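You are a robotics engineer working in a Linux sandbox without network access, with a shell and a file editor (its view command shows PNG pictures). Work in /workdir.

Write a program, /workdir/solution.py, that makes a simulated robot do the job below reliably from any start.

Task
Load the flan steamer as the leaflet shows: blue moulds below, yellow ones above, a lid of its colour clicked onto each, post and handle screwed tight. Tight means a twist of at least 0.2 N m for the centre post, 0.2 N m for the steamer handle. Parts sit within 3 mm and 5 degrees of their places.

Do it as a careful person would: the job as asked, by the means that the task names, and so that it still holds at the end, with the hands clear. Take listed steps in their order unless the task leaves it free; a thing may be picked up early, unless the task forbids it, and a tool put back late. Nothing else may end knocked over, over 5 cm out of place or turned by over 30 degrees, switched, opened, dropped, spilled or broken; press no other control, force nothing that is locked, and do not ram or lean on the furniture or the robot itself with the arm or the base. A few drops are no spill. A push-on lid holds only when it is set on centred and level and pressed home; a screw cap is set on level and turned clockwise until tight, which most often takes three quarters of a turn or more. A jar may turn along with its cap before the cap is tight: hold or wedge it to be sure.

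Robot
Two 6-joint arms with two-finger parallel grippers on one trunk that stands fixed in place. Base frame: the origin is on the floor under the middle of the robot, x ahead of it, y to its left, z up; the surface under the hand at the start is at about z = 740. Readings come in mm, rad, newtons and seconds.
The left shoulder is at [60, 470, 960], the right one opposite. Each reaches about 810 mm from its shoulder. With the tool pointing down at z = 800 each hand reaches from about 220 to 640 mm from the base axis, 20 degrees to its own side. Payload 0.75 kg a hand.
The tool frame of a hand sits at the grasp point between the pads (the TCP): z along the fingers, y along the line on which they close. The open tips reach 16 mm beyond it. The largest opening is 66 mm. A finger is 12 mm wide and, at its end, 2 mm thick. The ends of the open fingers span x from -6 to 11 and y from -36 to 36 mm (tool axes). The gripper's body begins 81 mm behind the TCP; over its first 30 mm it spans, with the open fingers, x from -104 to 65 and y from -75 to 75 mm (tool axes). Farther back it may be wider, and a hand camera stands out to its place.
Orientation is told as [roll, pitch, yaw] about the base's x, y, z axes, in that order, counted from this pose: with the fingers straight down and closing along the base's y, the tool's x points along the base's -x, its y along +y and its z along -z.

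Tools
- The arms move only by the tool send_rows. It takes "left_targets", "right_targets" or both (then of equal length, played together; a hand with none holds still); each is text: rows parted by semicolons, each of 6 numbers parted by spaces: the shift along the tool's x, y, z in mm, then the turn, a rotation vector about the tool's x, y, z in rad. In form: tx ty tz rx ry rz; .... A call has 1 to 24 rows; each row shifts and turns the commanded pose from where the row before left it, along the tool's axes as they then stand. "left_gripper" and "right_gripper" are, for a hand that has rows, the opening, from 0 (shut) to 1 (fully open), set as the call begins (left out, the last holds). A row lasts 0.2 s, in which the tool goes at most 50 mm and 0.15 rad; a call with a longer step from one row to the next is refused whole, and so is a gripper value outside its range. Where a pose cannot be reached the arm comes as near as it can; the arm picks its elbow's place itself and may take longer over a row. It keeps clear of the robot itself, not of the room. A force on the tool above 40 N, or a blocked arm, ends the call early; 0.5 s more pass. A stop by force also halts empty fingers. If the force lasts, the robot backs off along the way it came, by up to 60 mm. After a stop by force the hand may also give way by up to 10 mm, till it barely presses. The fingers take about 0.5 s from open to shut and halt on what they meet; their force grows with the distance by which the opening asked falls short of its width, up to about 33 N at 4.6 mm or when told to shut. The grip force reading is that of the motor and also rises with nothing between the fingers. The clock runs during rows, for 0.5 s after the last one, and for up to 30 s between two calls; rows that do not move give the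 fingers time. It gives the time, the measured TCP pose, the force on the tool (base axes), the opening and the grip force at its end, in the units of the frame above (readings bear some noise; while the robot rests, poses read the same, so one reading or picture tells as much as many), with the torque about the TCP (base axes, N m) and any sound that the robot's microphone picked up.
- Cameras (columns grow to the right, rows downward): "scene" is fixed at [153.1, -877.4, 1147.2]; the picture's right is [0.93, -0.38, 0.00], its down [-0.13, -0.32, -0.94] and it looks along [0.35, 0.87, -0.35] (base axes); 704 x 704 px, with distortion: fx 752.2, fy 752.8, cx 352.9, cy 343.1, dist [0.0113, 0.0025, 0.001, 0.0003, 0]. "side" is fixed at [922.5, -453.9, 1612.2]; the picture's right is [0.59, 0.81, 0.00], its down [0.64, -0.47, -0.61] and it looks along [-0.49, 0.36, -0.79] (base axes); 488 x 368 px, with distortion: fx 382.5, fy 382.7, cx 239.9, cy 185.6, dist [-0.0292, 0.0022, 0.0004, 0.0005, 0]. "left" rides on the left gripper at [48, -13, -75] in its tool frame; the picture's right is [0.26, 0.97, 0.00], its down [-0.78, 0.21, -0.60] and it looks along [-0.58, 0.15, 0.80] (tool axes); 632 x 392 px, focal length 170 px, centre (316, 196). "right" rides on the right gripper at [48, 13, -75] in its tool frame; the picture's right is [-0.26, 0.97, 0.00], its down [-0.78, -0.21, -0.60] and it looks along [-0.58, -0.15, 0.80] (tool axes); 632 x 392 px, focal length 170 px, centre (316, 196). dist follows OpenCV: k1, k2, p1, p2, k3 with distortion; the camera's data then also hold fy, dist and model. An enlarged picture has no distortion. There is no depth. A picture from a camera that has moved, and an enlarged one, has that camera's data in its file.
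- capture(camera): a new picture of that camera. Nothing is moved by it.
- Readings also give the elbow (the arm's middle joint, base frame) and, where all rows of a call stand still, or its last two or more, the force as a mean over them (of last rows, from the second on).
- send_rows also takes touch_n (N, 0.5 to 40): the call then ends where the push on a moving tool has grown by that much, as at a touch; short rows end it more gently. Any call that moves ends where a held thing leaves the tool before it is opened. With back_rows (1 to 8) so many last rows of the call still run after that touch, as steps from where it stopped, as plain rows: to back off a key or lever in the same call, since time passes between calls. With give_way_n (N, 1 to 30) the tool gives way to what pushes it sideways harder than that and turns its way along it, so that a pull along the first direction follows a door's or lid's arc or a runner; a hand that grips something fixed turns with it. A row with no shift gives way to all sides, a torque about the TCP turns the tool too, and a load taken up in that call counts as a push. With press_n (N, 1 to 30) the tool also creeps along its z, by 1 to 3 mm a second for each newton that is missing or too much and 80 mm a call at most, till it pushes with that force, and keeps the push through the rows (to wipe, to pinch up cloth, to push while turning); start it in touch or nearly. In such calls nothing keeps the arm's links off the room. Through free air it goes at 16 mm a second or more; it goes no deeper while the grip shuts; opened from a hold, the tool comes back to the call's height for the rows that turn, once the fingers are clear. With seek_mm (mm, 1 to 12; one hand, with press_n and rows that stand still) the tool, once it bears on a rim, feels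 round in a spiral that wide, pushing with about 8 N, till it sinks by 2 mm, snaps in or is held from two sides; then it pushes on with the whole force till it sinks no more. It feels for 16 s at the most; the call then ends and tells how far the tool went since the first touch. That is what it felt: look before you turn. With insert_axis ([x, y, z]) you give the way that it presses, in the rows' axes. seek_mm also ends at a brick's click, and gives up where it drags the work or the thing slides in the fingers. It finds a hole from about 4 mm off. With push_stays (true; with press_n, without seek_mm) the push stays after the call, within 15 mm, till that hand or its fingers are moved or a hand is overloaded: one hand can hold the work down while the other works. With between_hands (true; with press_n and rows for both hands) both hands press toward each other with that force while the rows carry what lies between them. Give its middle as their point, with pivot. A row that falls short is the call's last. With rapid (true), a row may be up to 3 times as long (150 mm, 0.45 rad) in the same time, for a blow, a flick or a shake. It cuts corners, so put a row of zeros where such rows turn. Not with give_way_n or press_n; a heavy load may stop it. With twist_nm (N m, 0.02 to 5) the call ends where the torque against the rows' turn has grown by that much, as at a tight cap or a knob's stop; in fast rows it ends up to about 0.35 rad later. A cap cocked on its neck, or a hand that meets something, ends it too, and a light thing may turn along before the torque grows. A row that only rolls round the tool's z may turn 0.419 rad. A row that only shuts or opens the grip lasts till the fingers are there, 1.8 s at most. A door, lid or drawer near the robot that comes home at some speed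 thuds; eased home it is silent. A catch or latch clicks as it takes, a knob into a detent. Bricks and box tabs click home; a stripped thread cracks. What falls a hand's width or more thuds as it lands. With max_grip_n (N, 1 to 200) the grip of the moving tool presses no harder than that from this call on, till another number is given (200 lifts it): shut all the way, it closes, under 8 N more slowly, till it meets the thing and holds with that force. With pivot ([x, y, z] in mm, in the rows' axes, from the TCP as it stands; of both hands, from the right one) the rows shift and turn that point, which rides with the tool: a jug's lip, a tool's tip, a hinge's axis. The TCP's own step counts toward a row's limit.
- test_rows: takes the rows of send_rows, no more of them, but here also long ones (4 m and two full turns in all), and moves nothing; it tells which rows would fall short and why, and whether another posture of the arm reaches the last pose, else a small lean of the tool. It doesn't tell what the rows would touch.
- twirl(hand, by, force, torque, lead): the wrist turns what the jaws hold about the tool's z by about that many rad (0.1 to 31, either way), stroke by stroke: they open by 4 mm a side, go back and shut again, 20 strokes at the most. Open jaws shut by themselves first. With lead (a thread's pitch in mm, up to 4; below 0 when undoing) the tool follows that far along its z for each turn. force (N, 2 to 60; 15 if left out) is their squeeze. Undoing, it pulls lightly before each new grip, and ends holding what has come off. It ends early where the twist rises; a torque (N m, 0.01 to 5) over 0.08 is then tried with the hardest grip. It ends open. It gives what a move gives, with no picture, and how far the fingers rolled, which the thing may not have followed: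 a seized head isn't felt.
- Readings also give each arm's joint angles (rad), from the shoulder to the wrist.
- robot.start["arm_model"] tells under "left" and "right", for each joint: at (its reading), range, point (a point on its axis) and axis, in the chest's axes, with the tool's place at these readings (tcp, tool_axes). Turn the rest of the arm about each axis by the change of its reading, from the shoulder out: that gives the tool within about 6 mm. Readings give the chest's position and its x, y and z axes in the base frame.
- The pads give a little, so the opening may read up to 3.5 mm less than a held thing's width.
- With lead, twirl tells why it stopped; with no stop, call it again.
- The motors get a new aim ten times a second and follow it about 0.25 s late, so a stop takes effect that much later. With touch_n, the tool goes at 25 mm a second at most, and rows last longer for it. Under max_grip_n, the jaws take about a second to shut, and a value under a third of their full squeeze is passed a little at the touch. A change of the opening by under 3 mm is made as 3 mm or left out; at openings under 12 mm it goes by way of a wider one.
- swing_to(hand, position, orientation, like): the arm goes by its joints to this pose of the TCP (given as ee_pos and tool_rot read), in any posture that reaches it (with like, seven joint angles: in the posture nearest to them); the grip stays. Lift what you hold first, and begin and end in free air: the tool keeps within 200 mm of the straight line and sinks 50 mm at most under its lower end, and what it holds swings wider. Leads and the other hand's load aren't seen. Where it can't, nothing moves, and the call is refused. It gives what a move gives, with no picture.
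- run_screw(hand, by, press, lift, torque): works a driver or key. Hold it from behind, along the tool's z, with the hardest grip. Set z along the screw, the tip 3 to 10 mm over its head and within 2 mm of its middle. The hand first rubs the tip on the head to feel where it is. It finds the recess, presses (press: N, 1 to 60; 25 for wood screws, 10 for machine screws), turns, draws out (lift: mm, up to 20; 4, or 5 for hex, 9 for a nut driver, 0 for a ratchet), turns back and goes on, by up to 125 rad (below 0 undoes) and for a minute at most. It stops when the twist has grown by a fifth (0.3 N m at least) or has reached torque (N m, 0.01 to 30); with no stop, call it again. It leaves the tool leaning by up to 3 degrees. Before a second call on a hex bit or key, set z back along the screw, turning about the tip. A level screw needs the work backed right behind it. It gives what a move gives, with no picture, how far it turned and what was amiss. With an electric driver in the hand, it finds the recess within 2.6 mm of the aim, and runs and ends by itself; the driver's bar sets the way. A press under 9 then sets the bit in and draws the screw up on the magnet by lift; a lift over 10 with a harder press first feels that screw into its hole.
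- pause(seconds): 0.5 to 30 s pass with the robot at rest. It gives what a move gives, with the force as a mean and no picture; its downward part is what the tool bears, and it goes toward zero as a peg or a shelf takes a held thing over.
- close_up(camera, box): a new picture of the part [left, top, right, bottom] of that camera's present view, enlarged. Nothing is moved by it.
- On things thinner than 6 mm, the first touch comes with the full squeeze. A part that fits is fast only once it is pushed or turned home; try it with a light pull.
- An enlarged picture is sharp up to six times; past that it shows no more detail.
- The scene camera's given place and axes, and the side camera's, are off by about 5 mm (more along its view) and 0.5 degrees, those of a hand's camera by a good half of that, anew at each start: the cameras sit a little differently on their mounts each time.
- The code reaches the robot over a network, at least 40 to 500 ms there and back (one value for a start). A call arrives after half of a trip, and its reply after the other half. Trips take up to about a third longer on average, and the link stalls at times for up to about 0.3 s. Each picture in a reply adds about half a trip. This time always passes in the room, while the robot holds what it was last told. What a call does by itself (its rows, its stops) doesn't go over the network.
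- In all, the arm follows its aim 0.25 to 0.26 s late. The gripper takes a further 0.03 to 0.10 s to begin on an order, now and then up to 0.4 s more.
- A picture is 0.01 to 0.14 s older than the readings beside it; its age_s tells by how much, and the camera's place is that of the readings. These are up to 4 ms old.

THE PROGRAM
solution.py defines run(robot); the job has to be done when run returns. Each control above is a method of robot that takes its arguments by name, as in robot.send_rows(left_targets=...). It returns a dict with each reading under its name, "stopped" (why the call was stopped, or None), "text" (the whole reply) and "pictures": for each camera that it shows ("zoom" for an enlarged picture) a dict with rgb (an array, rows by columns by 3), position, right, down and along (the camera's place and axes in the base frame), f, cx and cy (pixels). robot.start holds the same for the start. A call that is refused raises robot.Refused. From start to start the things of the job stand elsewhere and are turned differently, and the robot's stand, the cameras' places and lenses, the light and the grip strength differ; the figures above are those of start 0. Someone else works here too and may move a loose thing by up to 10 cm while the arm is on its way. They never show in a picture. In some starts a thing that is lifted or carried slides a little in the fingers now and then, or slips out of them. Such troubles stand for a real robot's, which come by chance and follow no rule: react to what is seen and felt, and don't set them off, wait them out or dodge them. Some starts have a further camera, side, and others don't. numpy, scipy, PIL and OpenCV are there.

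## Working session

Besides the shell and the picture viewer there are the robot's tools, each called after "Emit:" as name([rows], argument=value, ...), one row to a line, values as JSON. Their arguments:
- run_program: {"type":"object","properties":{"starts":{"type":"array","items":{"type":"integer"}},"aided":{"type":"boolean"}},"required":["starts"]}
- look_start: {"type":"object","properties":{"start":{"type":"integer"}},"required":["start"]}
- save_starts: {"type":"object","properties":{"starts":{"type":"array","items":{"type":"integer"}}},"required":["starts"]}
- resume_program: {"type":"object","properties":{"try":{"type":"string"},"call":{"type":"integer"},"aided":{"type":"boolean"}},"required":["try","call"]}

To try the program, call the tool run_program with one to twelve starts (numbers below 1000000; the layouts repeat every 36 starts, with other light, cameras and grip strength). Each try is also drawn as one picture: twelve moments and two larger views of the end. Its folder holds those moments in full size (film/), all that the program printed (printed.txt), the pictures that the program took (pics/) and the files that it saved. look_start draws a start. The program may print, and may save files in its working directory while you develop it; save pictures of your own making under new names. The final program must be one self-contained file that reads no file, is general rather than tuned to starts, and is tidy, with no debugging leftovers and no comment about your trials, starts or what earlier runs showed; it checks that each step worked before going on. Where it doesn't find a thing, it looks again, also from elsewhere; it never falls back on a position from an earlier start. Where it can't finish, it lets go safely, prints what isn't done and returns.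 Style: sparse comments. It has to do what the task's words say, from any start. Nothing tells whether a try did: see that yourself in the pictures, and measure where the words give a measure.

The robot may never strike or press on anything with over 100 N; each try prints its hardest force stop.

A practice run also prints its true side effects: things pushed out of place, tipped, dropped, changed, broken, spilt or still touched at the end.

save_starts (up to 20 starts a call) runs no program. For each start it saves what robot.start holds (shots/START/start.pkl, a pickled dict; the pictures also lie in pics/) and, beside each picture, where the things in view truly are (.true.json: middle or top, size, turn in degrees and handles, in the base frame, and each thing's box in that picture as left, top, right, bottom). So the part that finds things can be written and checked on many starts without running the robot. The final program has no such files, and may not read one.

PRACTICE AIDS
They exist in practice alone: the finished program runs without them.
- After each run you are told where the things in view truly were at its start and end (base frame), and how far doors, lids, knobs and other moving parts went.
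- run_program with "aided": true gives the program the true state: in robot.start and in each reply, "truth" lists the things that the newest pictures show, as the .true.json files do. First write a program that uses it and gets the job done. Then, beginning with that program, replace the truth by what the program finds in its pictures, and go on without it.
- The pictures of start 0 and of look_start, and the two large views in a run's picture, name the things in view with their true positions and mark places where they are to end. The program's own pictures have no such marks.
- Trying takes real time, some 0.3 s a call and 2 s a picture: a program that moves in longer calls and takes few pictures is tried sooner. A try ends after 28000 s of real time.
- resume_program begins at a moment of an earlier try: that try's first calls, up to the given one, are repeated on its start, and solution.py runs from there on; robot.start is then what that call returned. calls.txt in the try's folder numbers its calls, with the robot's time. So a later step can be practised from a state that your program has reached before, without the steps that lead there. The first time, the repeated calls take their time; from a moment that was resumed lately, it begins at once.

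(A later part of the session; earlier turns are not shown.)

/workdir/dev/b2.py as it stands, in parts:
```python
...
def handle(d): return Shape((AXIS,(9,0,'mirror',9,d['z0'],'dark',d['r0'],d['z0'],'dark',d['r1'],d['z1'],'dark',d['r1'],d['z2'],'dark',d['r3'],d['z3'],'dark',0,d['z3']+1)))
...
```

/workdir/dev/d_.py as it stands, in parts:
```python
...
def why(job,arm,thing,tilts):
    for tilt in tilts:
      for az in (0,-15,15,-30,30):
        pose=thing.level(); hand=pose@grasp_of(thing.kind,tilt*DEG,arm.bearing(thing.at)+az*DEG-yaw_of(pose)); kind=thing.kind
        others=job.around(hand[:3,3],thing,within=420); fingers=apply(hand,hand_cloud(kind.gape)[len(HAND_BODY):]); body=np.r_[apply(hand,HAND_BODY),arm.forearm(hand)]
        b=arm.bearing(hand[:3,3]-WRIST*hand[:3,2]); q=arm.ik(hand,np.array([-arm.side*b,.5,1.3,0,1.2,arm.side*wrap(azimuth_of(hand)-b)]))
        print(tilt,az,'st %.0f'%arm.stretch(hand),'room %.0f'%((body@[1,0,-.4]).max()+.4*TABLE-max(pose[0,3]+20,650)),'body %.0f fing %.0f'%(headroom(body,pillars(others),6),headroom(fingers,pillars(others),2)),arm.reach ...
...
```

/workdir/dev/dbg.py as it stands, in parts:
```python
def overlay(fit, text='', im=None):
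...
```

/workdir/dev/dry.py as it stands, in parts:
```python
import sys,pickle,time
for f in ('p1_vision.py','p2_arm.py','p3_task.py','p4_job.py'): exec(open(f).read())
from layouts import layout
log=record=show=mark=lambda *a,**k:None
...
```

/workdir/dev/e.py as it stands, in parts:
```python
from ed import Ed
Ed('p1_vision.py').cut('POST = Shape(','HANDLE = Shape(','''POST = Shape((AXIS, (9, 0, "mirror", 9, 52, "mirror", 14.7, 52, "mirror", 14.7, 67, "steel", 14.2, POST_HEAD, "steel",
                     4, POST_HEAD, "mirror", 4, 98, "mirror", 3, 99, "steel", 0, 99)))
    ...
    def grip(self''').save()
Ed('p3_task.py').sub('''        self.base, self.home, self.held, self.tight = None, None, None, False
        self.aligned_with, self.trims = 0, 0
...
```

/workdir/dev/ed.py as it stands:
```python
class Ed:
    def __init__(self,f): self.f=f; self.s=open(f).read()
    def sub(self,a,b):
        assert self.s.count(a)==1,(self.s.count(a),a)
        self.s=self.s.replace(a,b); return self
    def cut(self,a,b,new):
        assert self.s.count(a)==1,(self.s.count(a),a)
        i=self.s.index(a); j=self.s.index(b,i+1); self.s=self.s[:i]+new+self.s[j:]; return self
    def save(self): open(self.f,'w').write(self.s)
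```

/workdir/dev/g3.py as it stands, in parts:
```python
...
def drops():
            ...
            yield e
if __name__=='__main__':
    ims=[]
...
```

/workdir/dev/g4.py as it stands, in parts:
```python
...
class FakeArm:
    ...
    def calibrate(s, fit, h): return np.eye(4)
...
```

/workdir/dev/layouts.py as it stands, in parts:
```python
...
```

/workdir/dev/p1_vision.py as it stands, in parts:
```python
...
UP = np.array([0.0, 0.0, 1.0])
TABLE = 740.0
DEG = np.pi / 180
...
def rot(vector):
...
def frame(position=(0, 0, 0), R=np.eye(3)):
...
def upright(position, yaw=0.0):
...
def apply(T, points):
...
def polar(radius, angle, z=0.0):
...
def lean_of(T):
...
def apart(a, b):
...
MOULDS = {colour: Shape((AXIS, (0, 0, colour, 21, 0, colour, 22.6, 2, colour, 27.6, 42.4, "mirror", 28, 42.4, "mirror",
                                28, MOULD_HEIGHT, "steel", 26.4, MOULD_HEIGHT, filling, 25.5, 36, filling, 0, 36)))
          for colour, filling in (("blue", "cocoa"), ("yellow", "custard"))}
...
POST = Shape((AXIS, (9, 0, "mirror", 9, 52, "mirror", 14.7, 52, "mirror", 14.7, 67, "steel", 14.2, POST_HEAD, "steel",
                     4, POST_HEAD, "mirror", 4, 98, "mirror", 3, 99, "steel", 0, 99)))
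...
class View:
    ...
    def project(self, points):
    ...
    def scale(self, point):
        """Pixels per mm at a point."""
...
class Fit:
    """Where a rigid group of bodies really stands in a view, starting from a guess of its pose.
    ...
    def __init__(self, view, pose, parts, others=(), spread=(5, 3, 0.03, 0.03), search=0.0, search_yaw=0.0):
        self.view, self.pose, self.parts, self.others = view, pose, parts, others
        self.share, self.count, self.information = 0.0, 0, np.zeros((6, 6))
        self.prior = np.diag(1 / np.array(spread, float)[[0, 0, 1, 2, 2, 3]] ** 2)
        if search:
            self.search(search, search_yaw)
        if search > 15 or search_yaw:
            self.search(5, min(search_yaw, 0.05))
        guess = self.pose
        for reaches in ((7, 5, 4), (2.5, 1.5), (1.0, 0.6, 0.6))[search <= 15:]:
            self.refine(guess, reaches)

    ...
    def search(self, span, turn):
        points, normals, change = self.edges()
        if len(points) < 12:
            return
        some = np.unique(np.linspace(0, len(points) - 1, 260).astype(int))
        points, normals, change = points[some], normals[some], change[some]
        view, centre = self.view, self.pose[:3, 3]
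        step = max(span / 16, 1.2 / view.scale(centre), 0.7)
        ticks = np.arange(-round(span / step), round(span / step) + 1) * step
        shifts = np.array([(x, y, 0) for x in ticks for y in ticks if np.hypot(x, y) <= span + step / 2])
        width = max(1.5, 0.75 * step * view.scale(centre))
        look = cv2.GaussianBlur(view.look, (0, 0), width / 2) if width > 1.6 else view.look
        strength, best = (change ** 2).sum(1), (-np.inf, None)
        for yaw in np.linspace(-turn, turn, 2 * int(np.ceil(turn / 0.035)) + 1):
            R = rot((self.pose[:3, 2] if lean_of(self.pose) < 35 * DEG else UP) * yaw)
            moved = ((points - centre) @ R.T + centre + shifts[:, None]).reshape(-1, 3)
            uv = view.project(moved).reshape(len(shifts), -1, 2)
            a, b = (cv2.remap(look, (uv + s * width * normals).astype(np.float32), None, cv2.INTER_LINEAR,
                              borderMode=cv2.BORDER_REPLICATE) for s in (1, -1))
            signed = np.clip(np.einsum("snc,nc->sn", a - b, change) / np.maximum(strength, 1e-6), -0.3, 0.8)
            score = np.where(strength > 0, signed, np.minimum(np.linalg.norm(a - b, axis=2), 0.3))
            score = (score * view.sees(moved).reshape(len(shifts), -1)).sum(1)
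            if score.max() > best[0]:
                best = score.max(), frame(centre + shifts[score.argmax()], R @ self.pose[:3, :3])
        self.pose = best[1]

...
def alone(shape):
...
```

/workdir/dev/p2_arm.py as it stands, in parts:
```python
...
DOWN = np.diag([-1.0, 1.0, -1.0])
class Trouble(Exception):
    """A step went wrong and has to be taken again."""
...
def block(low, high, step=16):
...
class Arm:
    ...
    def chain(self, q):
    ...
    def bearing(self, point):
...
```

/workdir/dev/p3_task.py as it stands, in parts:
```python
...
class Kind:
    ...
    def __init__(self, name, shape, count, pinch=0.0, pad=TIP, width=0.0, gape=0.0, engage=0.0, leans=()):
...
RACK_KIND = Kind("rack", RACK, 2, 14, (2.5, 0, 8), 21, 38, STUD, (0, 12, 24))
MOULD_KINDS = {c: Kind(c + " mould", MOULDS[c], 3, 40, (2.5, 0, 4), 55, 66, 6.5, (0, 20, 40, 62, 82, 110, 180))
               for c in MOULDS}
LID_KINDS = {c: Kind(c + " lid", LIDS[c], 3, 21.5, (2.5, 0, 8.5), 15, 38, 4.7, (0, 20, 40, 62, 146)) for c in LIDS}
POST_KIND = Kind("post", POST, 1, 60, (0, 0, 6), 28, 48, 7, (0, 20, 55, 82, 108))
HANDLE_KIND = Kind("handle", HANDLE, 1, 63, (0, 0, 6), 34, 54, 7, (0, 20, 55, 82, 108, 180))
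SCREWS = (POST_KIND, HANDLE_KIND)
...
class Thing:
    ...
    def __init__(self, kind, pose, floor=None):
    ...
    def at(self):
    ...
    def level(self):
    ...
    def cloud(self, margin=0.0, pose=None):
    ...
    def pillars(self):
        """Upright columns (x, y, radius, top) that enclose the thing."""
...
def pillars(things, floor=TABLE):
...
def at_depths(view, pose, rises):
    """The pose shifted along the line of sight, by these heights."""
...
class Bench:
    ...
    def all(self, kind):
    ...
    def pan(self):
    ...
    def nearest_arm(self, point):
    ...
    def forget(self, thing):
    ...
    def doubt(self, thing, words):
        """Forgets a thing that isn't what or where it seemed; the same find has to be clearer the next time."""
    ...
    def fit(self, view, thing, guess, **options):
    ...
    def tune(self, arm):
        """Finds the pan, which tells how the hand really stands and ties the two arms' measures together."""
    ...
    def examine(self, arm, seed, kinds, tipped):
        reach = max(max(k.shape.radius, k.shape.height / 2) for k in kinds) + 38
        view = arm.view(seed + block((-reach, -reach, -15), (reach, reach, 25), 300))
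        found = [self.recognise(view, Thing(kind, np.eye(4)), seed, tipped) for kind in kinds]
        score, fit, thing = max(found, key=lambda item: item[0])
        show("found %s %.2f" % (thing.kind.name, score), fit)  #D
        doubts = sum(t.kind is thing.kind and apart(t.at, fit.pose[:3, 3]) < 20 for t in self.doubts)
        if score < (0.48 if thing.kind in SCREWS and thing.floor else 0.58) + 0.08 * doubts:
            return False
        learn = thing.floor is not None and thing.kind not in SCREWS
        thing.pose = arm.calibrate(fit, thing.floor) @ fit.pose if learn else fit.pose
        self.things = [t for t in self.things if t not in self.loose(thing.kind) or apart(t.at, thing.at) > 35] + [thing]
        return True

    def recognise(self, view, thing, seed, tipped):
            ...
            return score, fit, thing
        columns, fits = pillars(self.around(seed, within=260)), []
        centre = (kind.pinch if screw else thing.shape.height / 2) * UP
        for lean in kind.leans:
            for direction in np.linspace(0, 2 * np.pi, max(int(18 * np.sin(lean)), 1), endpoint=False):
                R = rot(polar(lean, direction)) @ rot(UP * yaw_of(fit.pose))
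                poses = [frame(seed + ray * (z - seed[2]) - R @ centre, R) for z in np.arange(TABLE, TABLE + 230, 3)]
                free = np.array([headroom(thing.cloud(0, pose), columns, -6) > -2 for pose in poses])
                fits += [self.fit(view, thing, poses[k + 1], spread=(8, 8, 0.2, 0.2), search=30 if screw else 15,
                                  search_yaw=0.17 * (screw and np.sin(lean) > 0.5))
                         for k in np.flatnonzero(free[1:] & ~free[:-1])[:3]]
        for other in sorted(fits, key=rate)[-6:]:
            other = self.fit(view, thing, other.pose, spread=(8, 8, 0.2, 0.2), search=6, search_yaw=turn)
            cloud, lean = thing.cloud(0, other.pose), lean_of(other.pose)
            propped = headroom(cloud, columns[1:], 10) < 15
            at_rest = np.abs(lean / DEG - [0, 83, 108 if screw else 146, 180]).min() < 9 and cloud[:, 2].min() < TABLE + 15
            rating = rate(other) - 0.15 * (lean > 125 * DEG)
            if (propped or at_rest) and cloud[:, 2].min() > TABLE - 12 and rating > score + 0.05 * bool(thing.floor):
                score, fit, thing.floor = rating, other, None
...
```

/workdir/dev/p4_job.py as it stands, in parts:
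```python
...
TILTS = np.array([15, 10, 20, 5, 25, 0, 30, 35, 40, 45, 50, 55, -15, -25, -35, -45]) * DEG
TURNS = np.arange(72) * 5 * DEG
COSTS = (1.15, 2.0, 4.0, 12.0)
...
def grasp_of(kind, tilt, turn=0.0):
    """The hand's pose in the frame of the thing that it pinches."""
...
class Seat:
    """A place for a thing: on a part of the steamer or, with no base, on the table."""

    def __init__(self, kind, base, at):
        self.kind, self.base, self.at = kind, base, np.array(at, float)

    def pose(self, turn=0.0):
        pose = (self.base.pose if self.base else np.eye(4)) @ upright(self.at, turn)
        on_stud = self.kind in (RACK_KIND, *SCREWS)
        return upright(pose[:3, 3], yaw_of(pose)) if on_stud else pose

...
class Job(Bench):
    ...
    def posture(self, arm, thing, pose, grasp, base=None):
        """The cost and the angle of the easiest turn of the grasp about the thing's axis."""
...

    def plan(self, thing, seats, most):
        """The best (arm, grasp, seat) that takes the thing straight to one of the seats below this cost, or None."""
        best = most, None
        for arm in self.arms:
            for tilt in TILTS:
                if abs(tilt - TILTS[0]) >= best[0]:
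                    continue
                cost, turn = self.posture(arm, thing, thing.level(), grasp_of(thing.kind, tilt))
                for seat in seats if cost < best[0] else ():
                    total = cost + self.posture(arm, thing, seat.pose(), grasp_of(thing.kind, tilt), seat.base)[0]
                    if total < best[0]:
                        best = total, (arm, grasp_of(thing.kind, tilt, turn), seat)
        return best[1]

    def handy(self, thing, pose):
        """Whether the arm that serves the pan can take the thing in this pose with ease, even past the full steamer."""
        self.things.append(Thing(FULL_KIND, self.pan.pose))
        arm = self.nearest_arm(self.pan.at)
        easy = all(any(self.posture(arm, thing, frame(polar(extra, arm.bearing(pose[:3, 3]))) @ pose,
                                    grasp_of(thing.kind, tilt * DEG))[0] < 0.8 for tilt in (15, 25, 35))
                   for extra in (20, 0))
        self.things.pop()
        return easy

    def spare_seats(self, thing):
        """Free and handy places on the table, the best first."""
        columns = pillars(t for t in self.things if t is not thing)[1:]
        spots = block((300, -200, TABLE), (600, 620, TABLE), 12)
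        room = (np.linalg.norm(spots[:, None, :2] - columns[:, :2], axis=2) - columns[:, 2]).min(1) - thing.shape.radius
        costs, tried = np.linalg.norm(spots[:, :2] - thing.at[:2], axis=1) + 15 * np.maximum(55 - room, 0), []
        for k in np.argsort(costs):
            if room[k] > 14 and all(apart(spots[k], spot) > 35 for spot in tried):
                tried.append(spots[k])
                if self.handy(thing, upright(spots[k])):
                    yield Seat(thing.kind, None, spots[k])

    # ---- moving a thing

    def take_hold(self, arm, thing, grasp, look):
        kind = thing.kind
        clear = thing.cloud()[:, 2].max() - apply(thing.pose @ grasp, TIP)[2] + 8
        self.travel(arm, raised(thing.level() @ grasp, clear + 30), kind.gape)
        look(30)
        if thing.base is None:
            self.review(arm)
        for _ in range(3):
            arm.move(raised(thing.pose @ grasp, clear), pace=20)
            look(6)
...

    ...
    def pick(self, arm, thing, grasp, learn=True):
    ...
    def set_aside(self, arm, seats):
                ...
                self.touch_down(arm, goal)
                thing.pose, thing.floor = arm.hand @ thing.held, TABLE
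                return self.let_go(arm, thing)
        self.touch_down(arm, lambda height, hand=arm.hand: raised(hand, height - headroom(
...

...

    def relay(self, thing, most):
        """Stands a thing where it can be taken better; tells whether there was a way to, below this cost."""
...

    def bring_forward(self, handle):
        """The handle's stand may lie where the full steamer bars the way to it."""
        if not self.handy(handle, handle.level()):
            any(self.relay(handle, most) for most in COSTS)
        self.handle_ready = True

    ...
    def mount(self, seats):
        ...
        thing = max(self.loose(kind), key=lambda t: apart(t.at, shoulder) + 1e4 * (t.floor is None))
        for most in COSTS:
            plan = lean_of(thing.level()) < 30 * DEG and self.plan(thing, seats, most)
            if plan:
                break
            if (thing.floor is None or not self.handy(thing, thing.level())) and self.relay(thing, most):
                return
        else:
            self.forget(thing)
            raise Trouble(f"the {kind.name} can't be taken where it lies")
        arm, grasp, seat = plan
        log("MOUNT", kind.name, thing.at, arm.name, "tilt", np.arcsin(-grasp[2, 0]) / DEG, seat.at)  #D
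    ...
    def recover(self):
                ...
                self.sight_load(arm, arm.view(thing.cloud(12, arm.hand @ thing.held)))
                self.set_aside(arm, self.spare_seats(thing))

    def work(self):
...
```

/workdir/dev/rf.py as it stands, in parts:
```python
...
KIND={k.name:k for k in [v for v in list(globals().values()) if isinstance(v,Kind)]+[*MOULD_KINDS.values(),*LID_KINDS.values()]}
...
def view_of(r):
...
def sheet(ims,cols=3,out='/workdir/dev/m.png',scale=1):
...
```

View /workdir/dev/m.png

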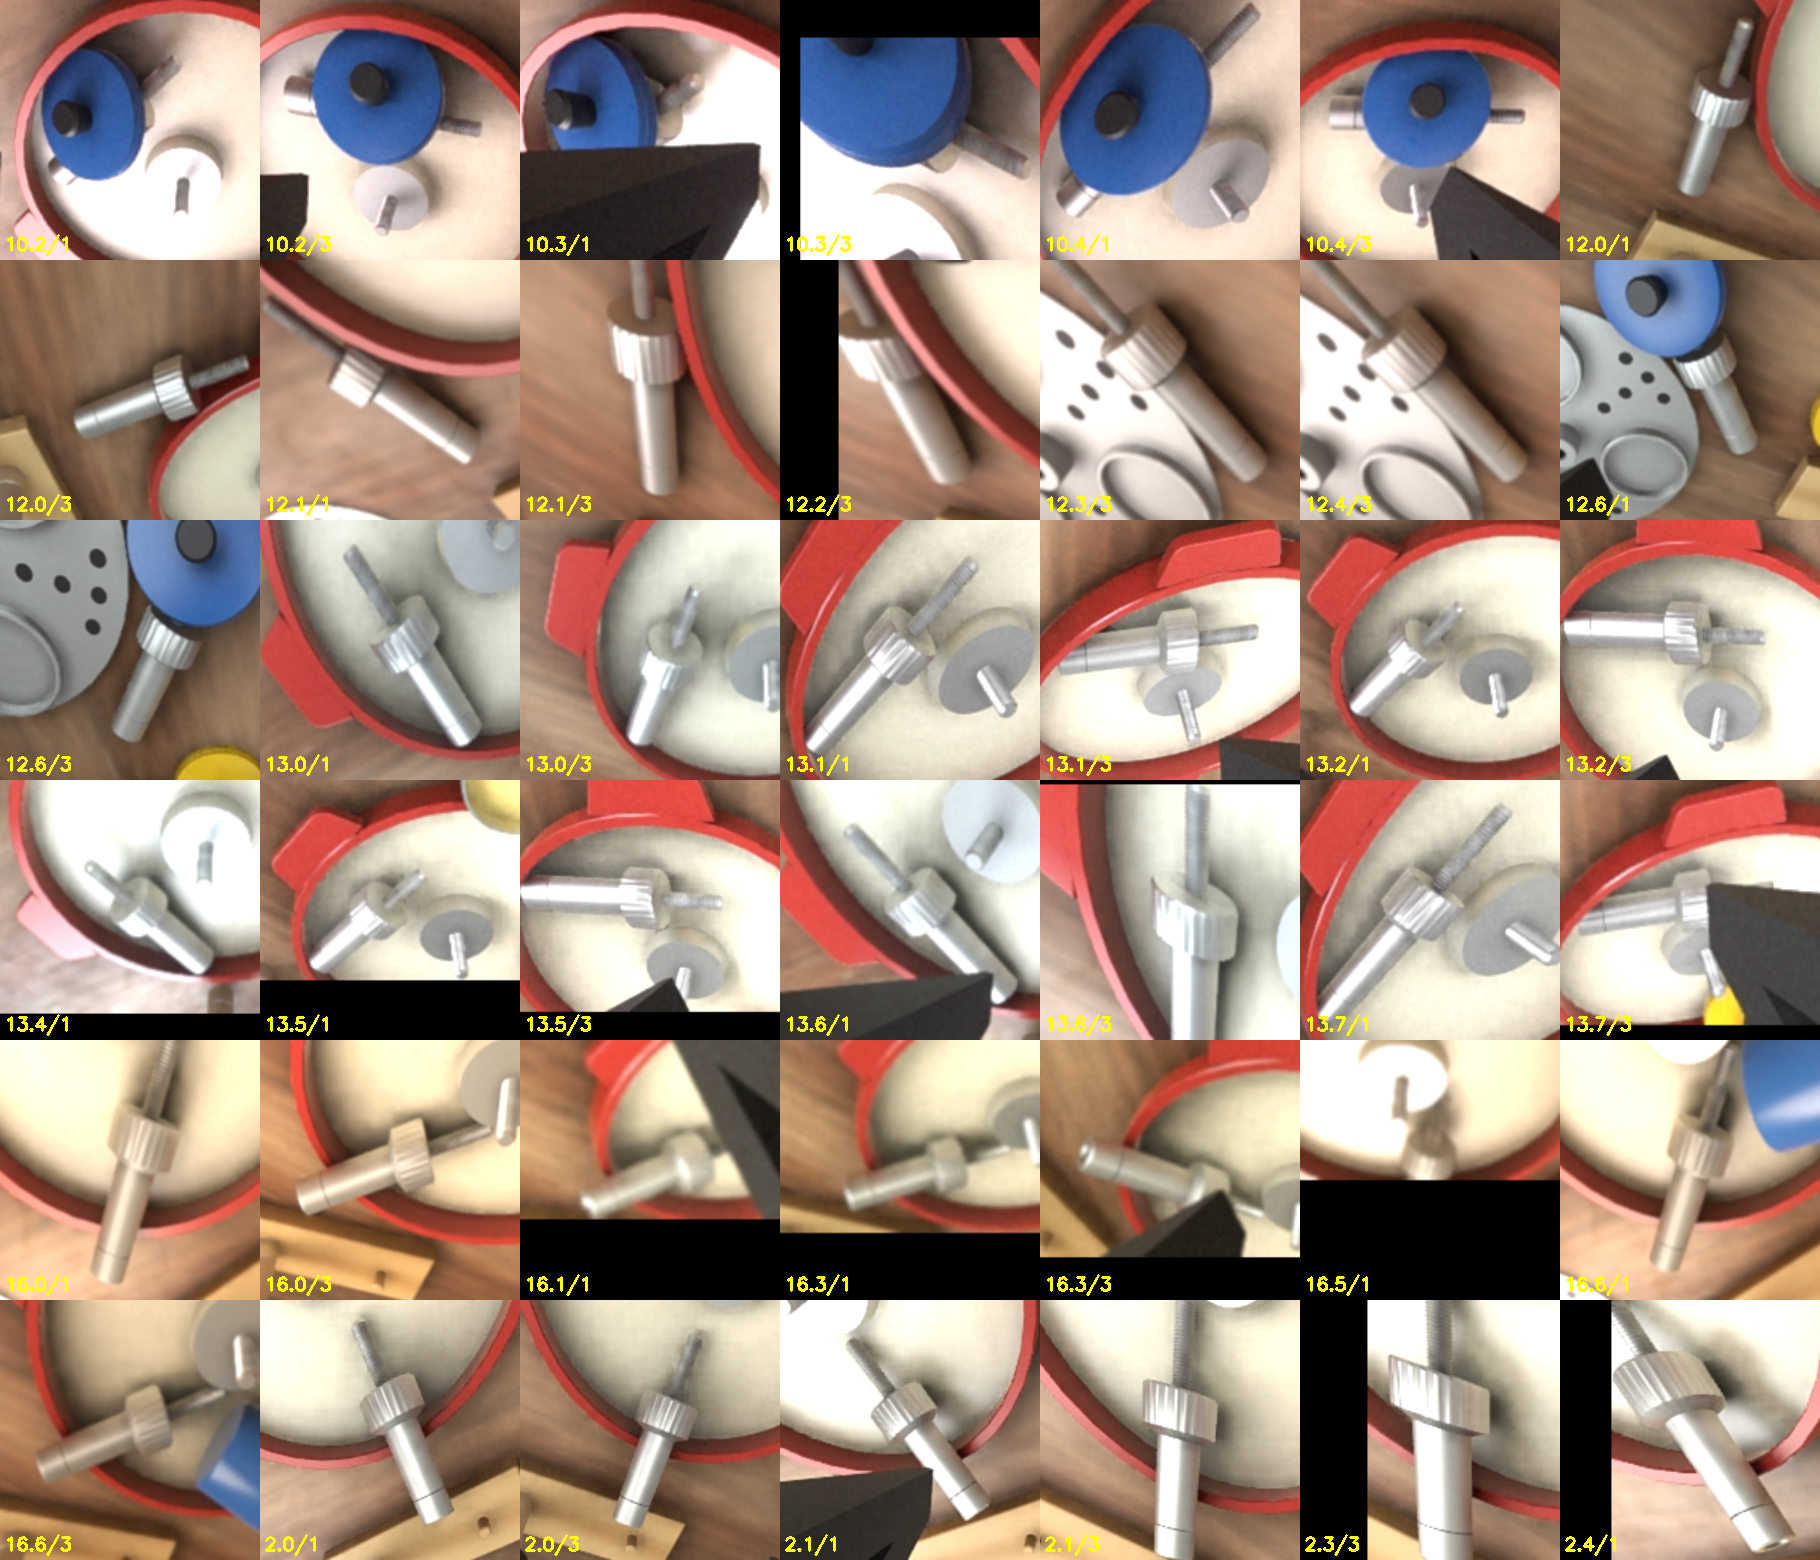

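```bash
cd /workdir/dev; cat > g6.py <<'EOF'
exec(open('g3.py').read().split("if __name__")[0])
ims=[]; out=[]
for e in drops():
    for t in e['truth']:
        if 'post' in t['name'] and t['tilt']>30 and len(e['views'])>=2:
            for k in (1,3):
                if k>=len(e['views']) or '%s/%d'%(e['id'],k) not in '12.0/1 12.0/3 12.1/1 12.3/1 12.6/1 13.0/1 13.1/1 16.0/1 16.0/3 2.0/1 2.0/3 2.1/3'.split(): continue
                v=view_of(e['views'][k]); c=np.array(t['centre']); others=[(KIND[n].shape,p) for n,p,f in e['things'] if apart(p[:3,3],c)<200 and n!='post']
                fits=[]
                for d in np.arange(18)*20*DEG:
                    R=rot(polar(t['tilt']*DEG,d)); fits.append(Fit(v,frame(c-R@[0,0,49.5],R),alone(POST),others,(8,8,0.2,0.2),20,0.17))
                fits.sort(key=lambda f:-f.share); f=fits[0]
                print(e['id'],k,t['tilt'],['%.2f/%d'%(f.share,lean_of(f.pose)/DEG) for f in fits[:4]],apply(f.pose,[0,0,49.5])-c,flush=True)
                out.append((e['views'][k],f.pose,e['things']))
                u=v.project(c[None])[0].astype(int); s=int(70*v.scale(c)); im=cv2.copyMakeBorder(overlay(f,None),s,s,s,s,0)[u[1]:u[1]+2*s,u[0]:u[0]+2*s]
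                im=cv2.resize(im,(450,450)); cv2.putText(im,'%s/%d %.2f'%(e['id'],k,f.share),(4,440),0,0.6,(255,255,0),2); ims.append(im)
pickle.dump(out,open('lying.pkl','wb')); sheet(ims,4)
EOF
python g6.py
```

```text
12.0 1 84 ['0.69/85', '0.67/86', '0.45/87', '0.43/86'] [-12.8   7.7  -3.4]
12.0 3 84 ['0.90/84', '0.88/84', '0.43/76', '0.39/84'] [-14.9   6.8  -1.6]
12.1 1 84 ['0.85/89', '0.79/87', '0.38/83', '0.32/68'] [-2.1 -7.1 -7. ]
12.3 1 84 ['0.92/95', '0.91/93', '0.87/81', '0.81/84'] [ 0.7 -7.7 -5.4]
12.6 1 90 ['0.54/91', '0.42/88', '0.33/99', '0.33/101'] [-13.9   6.   -0.1]
13.0 1 84 ['0.82/86', '0.79/86', '0.41/88', '0.36/90'] [ 8.4  9.3 -2.2]
13.1 1 84 ['0.83/85', '0.82/85', '0.40/87', '0.40/86'] [10.8 -7.1 -1. ]
16.0 1 105 ['0.71/108', '0.44/106', '0.39/106', '0.35/98'] [ 0.5  2.3 -3.4]
16.0 3 105 ['0.87/104', '0.87/104', '0.86/104', '0.46/99'] [-5.5 -1.2  0.7]
2.0 1 114 ['0.85/117', '0.84/117', '0.44/105', '0.43/126'] [-0.4  4.9 -0.2]
2.0 3 114 ['0.79/115', '0.76/116', '0.56/111', '0.48/113'] [ 1.3  5.3 -2. ]
2.1 3 110 ['0.75/110', '0.69/106', '0.50/115', '0.46/107'] [-0.1  4.5  1.8]
```

View /workdir/dev/m.png

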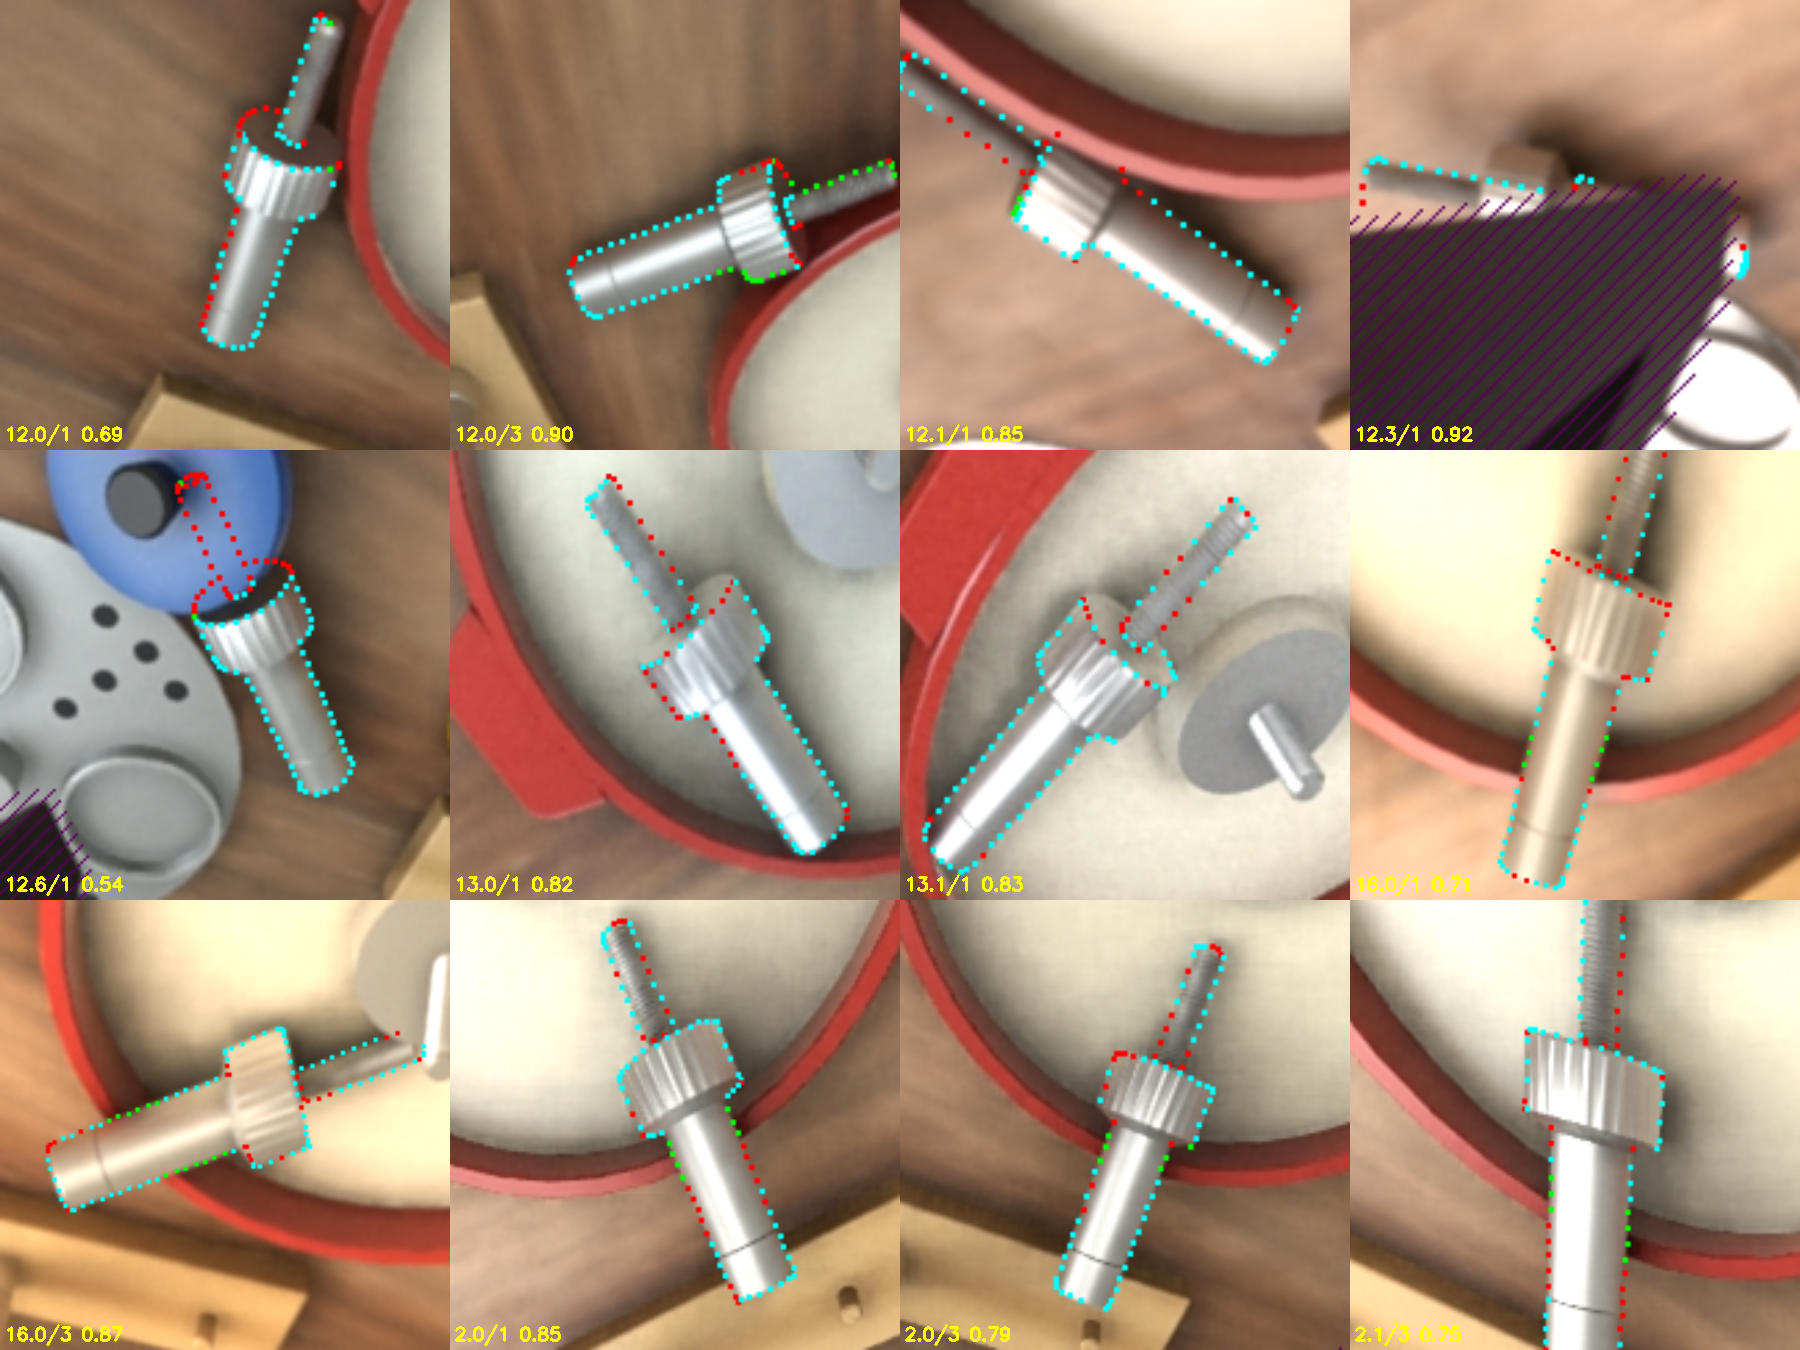

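```bash
cd /workdir/dev; python - <<'EOF'
from ed import Ed
e=Ed('p1_vision.py')
e.sub("2 * int(np.ceil(turn / 0.035)) + 1)","2 * int(np.ceil(turn / max(0.035, span / 700))) + 1)")
e.sub('''        if search > 15 or search_yaw:
            self.search(5, min(search_yaw, 0.05))''','''        if search > 15 or search_yaw:
            self.search(max(5, search / 7), min(search_yaw, 0.05))''')
e.save()
e=Ed('p3_task.py')
e.sub("search=30 if screw else 15,","search=60 if screw else 15,")
e.sub("        reach = max(max(k.shape.radius, k.shape.height / 2) for k in kinds) + 38\n","        reach = max(max(k.shape.radius, k.shape.height * (0.8 if tipped else 0.5)) for k in kinds) + 38\n")
e.sub("(0.48 if thing.kind in SCREWS and thing.floor else 0.58) + 0.08 * doubts","(0.58 if thing.kind not in SCREWS else 0.48 if thing.floor else 0.63) + 0.08 * doubts")
e.sub("for k in np.flatnonzero(free[1:] & ~free[:-1])[:3]]","for k in np.flatnonzero(free[1:] & ~free[:-1])[:3 - screw]]")
e.save()
EOF
(timeout 570 python g4.py 10.0,10.1,12.0,12.1,13.0,13.1 m1.png > o1.txt 2>&1 &  timeout 570 python g4.py 15.0,18.0,18.1,19.0,19.1,2.0,2.1 m2.png > o2.txt 2>&1; wait); cat o1.txt o2.txt
```

```text
10.0  post         ok    [397. 103. 791.] lean 0          truth [406. 110. 795.] tilt 0        view 0 ['0.95'] 21s
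10.1  handle       ?     [595. 146. 794.] lean 0          truth none                           view 0 ['0.33', '0.86'] 20s
12.0  post         ok    [510.   5. 745.] lean 87         truth [521.  -5. 754.] tilt 84       view 0 ['0.65'] 18s
12.1  handle       MISSED                                 truth none                           view 1 ['0.20', '0.38', '0.33', '0.27', '0.30'] 36s
13.0  post         MISSED                                 truth [462.  29. 760.] tilt 84       view 1 ['0.56', '0.48', '0.20', '0.53', '0.46', '0.40'] 91s
13.1  handle       ?     [570.   5. 779.] lean 0          truth none                           view 0 ['0.30', '0.85'] 3s
15.0  handle       ?     [503. 192. 748.] lean 78         truth none                           view 0 ['0.95'] 12s
18.0  post         ok    [453. 151. 790.] lean 0          truth [441. 149. 795.] tilt 0        view 0 ['0.46', '0.97'] 31s
18.1  handle       ?     [649.  85. 783.] lean 1          truth none                           view 0 ['0.76'] 13s
19.0  post         ok    [599. 172. 799.] lean 0          truth [589. 168. 803.] tilt 0        view 0 ['0.92'] 16s
19.1  handle       MISSED                                 truth none                           view 1 ['0.48', '0.40', '0.23', '0.31'] 35s
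2.0   post         ok    [522.  91. 770.] lean 117        truth [523.  86. 770.] tilt 114      view 0 ['0.62', '0.83'] 39s
2.1   handle       MISSED                                 truth none                           view 1 ['0.46', '0.31', '0.06', '0.48', '0.48'] 43s
```

```bash
cd /workdir/dev; python - <<'EOF'
from ed import Ed
e=Ed('p3_task.py')
e.sub('''6.5, (0, 20, 40, 62, 82, 110, 180))
               for c in MOULDS}''','''6.5, (0, 20, 40, 62, 82, 110))
               for c in MOULDS}''')
e.sub("54, 7, (0, 20, 55, 82, 108, 180))","54, 7, (0, 20, 55, 82, 108))")
e.sub('''        thing.pose = arm.calibrate(fit, thing.floor) @ fit.pose if learn else fit.pose
        self.things = [''','''        thing.pose = arm.calibrate(fit, thing.floor) @ fit.pose if learn else fit.pose
        if not learn:
            thing.pose, = at_depths(view, thing.pose, [max(TABLE - thing.cloud()[:, 2].min(), 0)])
        self.things = [''')
e.save()
e=Ed('p4_job.py')
e.sub("TURNS = np.arange","LYING, LYING_TILTS = 82 * DEG, np.array([90, 75, 105, 60, 120, -90, -75, -105, -60, -120]) * DEG\nTURNS = np.arange")
e.sub('''    def __init__(self, kind, base, at):
        self.kind, self.base, self.at = kind, base, np.array(at, float)

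    def pose(self, turn=0.0):
        pose = (self.base.pose if self.base else np.eye(4)) @ upright(self.at, turn)
        on_stud = self.kind in (RACK_KIND, *SCREWS)
''','''    def __init__(self, kind, base, at, axes=np.eye(3)):
        self.kind, self.base, self.at, self.axes = kind, base, np.array(at, float), axes

    def pose(self, turn=0.0):
        pose = (self.base.pose if self.base else np.eye(4)) @ frame(self.at, self.axes @ rot(turn * UP))
        on_stud = self.base and self.kind in (RACK_KIND, *SCREWS)
''')
e.sub("    def plan(self, thing, seats, most):","    def plan(self, thing, seats, most, tilts=TILTS):")
e.sub("            for tilt in TILTS:\n                if abs(tilt","            for tilt in tilts:\n                if abs(tilt")
e.sub('''        arm = self.nearest_arm(self.pan.at)
        easy = all(any(self.posture(arm, thing, frame(polar(extra, arm.bearing(pose[:3, 3]))) @ pose,
                                    grasp_of(thing.kind, tilt * DEG))[0] < 0.8 for tilt in (15, 25, 35))
''','''        arm, tilts = self.nearest_arm(self.pan.at), (15, 25, 35) if lean_of(pose) < 45 * DEG else (50, 55)
        easy = all(any(self.posture(arm, thing, frame(polar(extra, arm.bearing(pose[:3, 3]))) @ pose,
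                                    grasp_of(thing.kind, tilt * DEG))[0] < 0.8 for tilt in tilts)
''')
e.cut("    def spare_seats(","    # ---- moving a thing",'''    def spare_seats(self, thing, lying=False):
        """Free and handy places on the table, the best first; to lie there, the foot points away from the arm."""
        columns, shape = pillars(t for t in self.things if t is not thing)[1:], thing.shape
        spots, tried = block((300, -200, TABLE), (600, 620, TABLE), 12), []
        room = (np.linalg.norm(spots[:, None, :2] - columns[:, :2], axis=2) - columns[:, 2]).min(1)
        room -= max(shape.radius, shape.height / 2 * lying)
        for k in np.argsort(np.linalg.norm(spots[:, :2] - thing.at[:2], axis=1) + 15 * np.maximum(55 - room, 0)):
            if room[k] > 14 and all(apart(spots[k], spot) > 35 for spot in tried):
                tried.append(spots[k])
                for swing in (0, 0.55, -0.55)[:1 + 2 * lying]:
                    R = rot(polar(LYING * lying, self.nearest_arm(self.pan.at).bearing(spots[k]) + swing - np.pi / 2))
                    foot = spots[k] - R[:, 2] * [1, 1, 0] * shape.height / 2 - (shape.outline @ R[2]).min() * UP
                    if self.handy(thing, frame(foot, R)):
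                        yield Seat(thing.kind, None, foot, R)

''')
e.sub('''                thing.pose, thing.floor = arm.hand @ thing.held, TABLE
''','''                thing.pose, thing.floor = arm.hand @ thing.held, TABLE if lean_of(seat.pose()) < DEG else None
''')
e.cut("    def relay(self","    def bring_forward(",'''    def relay(self, thing, most, lying=False):
        """Stands or lays a thing where it can be taken better; tells whether there was a way to, below this cost."""
        tilts = [tilt for tilt in (LYING_TILTS if lying else TILTS) if any(
            self.posture(arm, thing, thing.level(), grasp_of(thing.kind, tilt))[0] < most for arm in self.arms)]
        for seat in self.spare_seats(thing, lying) if tilts else ():
            plan = self.plan(thing, [seat], most, tilts)
            if plan:
                arm, grasp, _ = plan
                log("RELAY", thing.kind.name, thing.at, arm.name, seat.at, "lean", lean_of(thing.level()) / DEG, "lying" * lying, "tilt", np.arctan2(np.hypot(*grasp[:2, 2]), -grasp[2, 2]) / DEG)  #D
                self.tune(arm)
                self.pick(arm, thing, grasp)
                self.set_aside(arm, chain([seat], self.spare_seats(thing, lying)))
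                return True
        return False

''')
e.sub('''        for most in COSTS:
            plan = lean_of(thing.level()) < 30 * DEG and self.plan(thing, seats, most)
            if plan:
                break
            if (thing.floor is None or not self.handy(thing, thing.level())) and self.relay(thing, most):
                return
        else:
            self.forget(thing)
            raise Trouble(f"the {kind.name} can't be taken where it lies")
''','''        lean, handy = lean_of(thing.level()), self.handy(thing, thing.level())
        for most in COSTS:
            plan = lean < 30 * DEG and self.plan(thing, seats, most)
            if plan:
                break
            if (thing.floor is None or not handy) and self.relay(thing, most):
                return
            if most > 3 and lean > 45 * DEG and LYING in kind.leans and not handy and self.relay(thing, most, True):
                return
        else:
            raise self.doubt(thing, f"the {kind.name} can't be taken where it lies")
''')
e.sub('''            if thing.base is None:
                self.forget(thing)
            raise Trouble(f"the fingers missed the {thing.kind.name}")
''','''            words = f"the fingers missed the {thing.kind.name}"
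            raise Trouble(words) if thing.base else self.doubt(thing, words)
''')
e.sub('''                self.set_aside(arm, self.spare_seats(thing))
''','''                self.set_aside(arm, self.spare_seats(thing, lean_of(inv(thing.held) @ frame(R=DOWN)) > 58 * DEG))
''')
e.sub('''        if not self.handy(handle, handle.level()):
            any(''','''        if handle.floor and not self.handy(handle, handle.level()):
            any(''')
e.save()
EOF
cat dry.py; grep -n "bring_forward" p4_job.py
```

```text
import sys,pickle,time
for f in ('p1_vision.py','p2_arm.py','p3_task.py','p4_job.py'): exec(open(f).read())
from layouts import layout
log=record=show=mark=lambda *a,**k:None
class R: pass
def make(n):
    r=R(); r.start=pickle.load(open(f'../shots/{n}/start.pkl','rb')); job=Job(r); cnt={'flan mould':0,'flan lid':0}
    for t in layout(n):
        c=t['centre']; k={'steamer pan':PAN_KIND,'flan rack':RACK_KIND,'centre post':POST_KIND}.get(t['name'])
        if k is None:
            cnt[t['name']]+=1; k=(MOULD_KINDS if 'mould' in t['name'] else LID_KINDS)[['blue','yellow'][cnt[t['name']]%2]]
        z=STAND_TOP if k is POST_KIND else TABLE
        job.things.append(Thing(k,upright((c[0],c[1],z),(t['yaw']+90)*DEG*(k is RACK_KIND)),z))
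        if k is POST_KIND:
            h=np.array([c[0],c[1],z])+polar(81,t['yaw']*DEG); job.things+=[Thing(HANDLE_KIND,upright(h),z),Thing(STAND_KIND,upright([*h[:2],TABLE],t['yaw']*DEG+np.pi))]
    pass
    return job
def dry(n):
    job=make(n); out=[]; st={}
    def pick(arm,thing,grasp,learn=True):
        thing.held,arm.load=inv(grasp),thing; st['t']=thing; thing.floor=None; st['hand']=thing.level()@grasp
        out.append('%s:%s%d/%d'%(thing.kind.name.split()[-1][:1].upper(),arm.name[0],round(np.arcsin(-grasp[2,0])/DEG),wrap(azimuth_of(st['hand'])-arm.bearing(thing.at))/DEG))
    def insert(arm,seat):
        t=arm.load; turn=job.posture(arm,t,seat.pose(),inv(t.held),seat.base)[1]; t.pose=seat.pose(turn); out[-1]+='>%d'%(wrap(azimuth_of(t.pose@inv(t.held))-arm.bearing(t.at))/DEG); arm.load=None; st['pose']=t.pose
    def aside(arm,seats):
        t=arm.load; t.pose=next(iter(seats)).pose(); t.floor=TABLE; arm.load=None; out[-1]+='>T(%d,%d)'%tuple(t.at[:2])
    def check(arm,t,seat): t.pose=st['pose']; job.adopt(t,seat)
    def align(r):
        r.aligned_with=len(job.family(r))
        if r.aligned_with>1: return
        a,t,h=job.stroke(r,0.5); r.pose=upright(r.at); out.append('[%s%d,%.1f]'%(a.name[0],t/DEG+.5,h))
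    def tighten(s):
        s.pose=upright(apply(s.base.pose,HUB*UP)); a,t,h=job.stroke(s,0); s.tight=True; out.append('[%s%d,%.1f]'%(a.name[0],t/DEG+.5,h))
    no=lambda *a,**k:None
    job.pick,job.insert,job.set_aside,job.check,job.align,job.tighten=pick,insert,aside,check,align,tighten
    job.tune=job.look_at_stud=job.let_go=no; job.click_on=lambda arm,seat: check(arm,st['t'],seat)
    t0=time.time()
    try:
        while job.to_do() and len(out)<40:
            w,step,sub=job.to_do(); step(sub)
    except Trouble as e: out.append('FAIL '+str(e))
    print(n,'%.0fs'%(time.time()-t0),*out,flush=True)
if __name__=='__main__':
    for n in sys.argv[1:]: dry(int(n))
252:    def bring_forward(self, handle):
489:                return "bringing the handle within reach", self.bring_forward, self.loose(HANDLE_KIND)[0]
```

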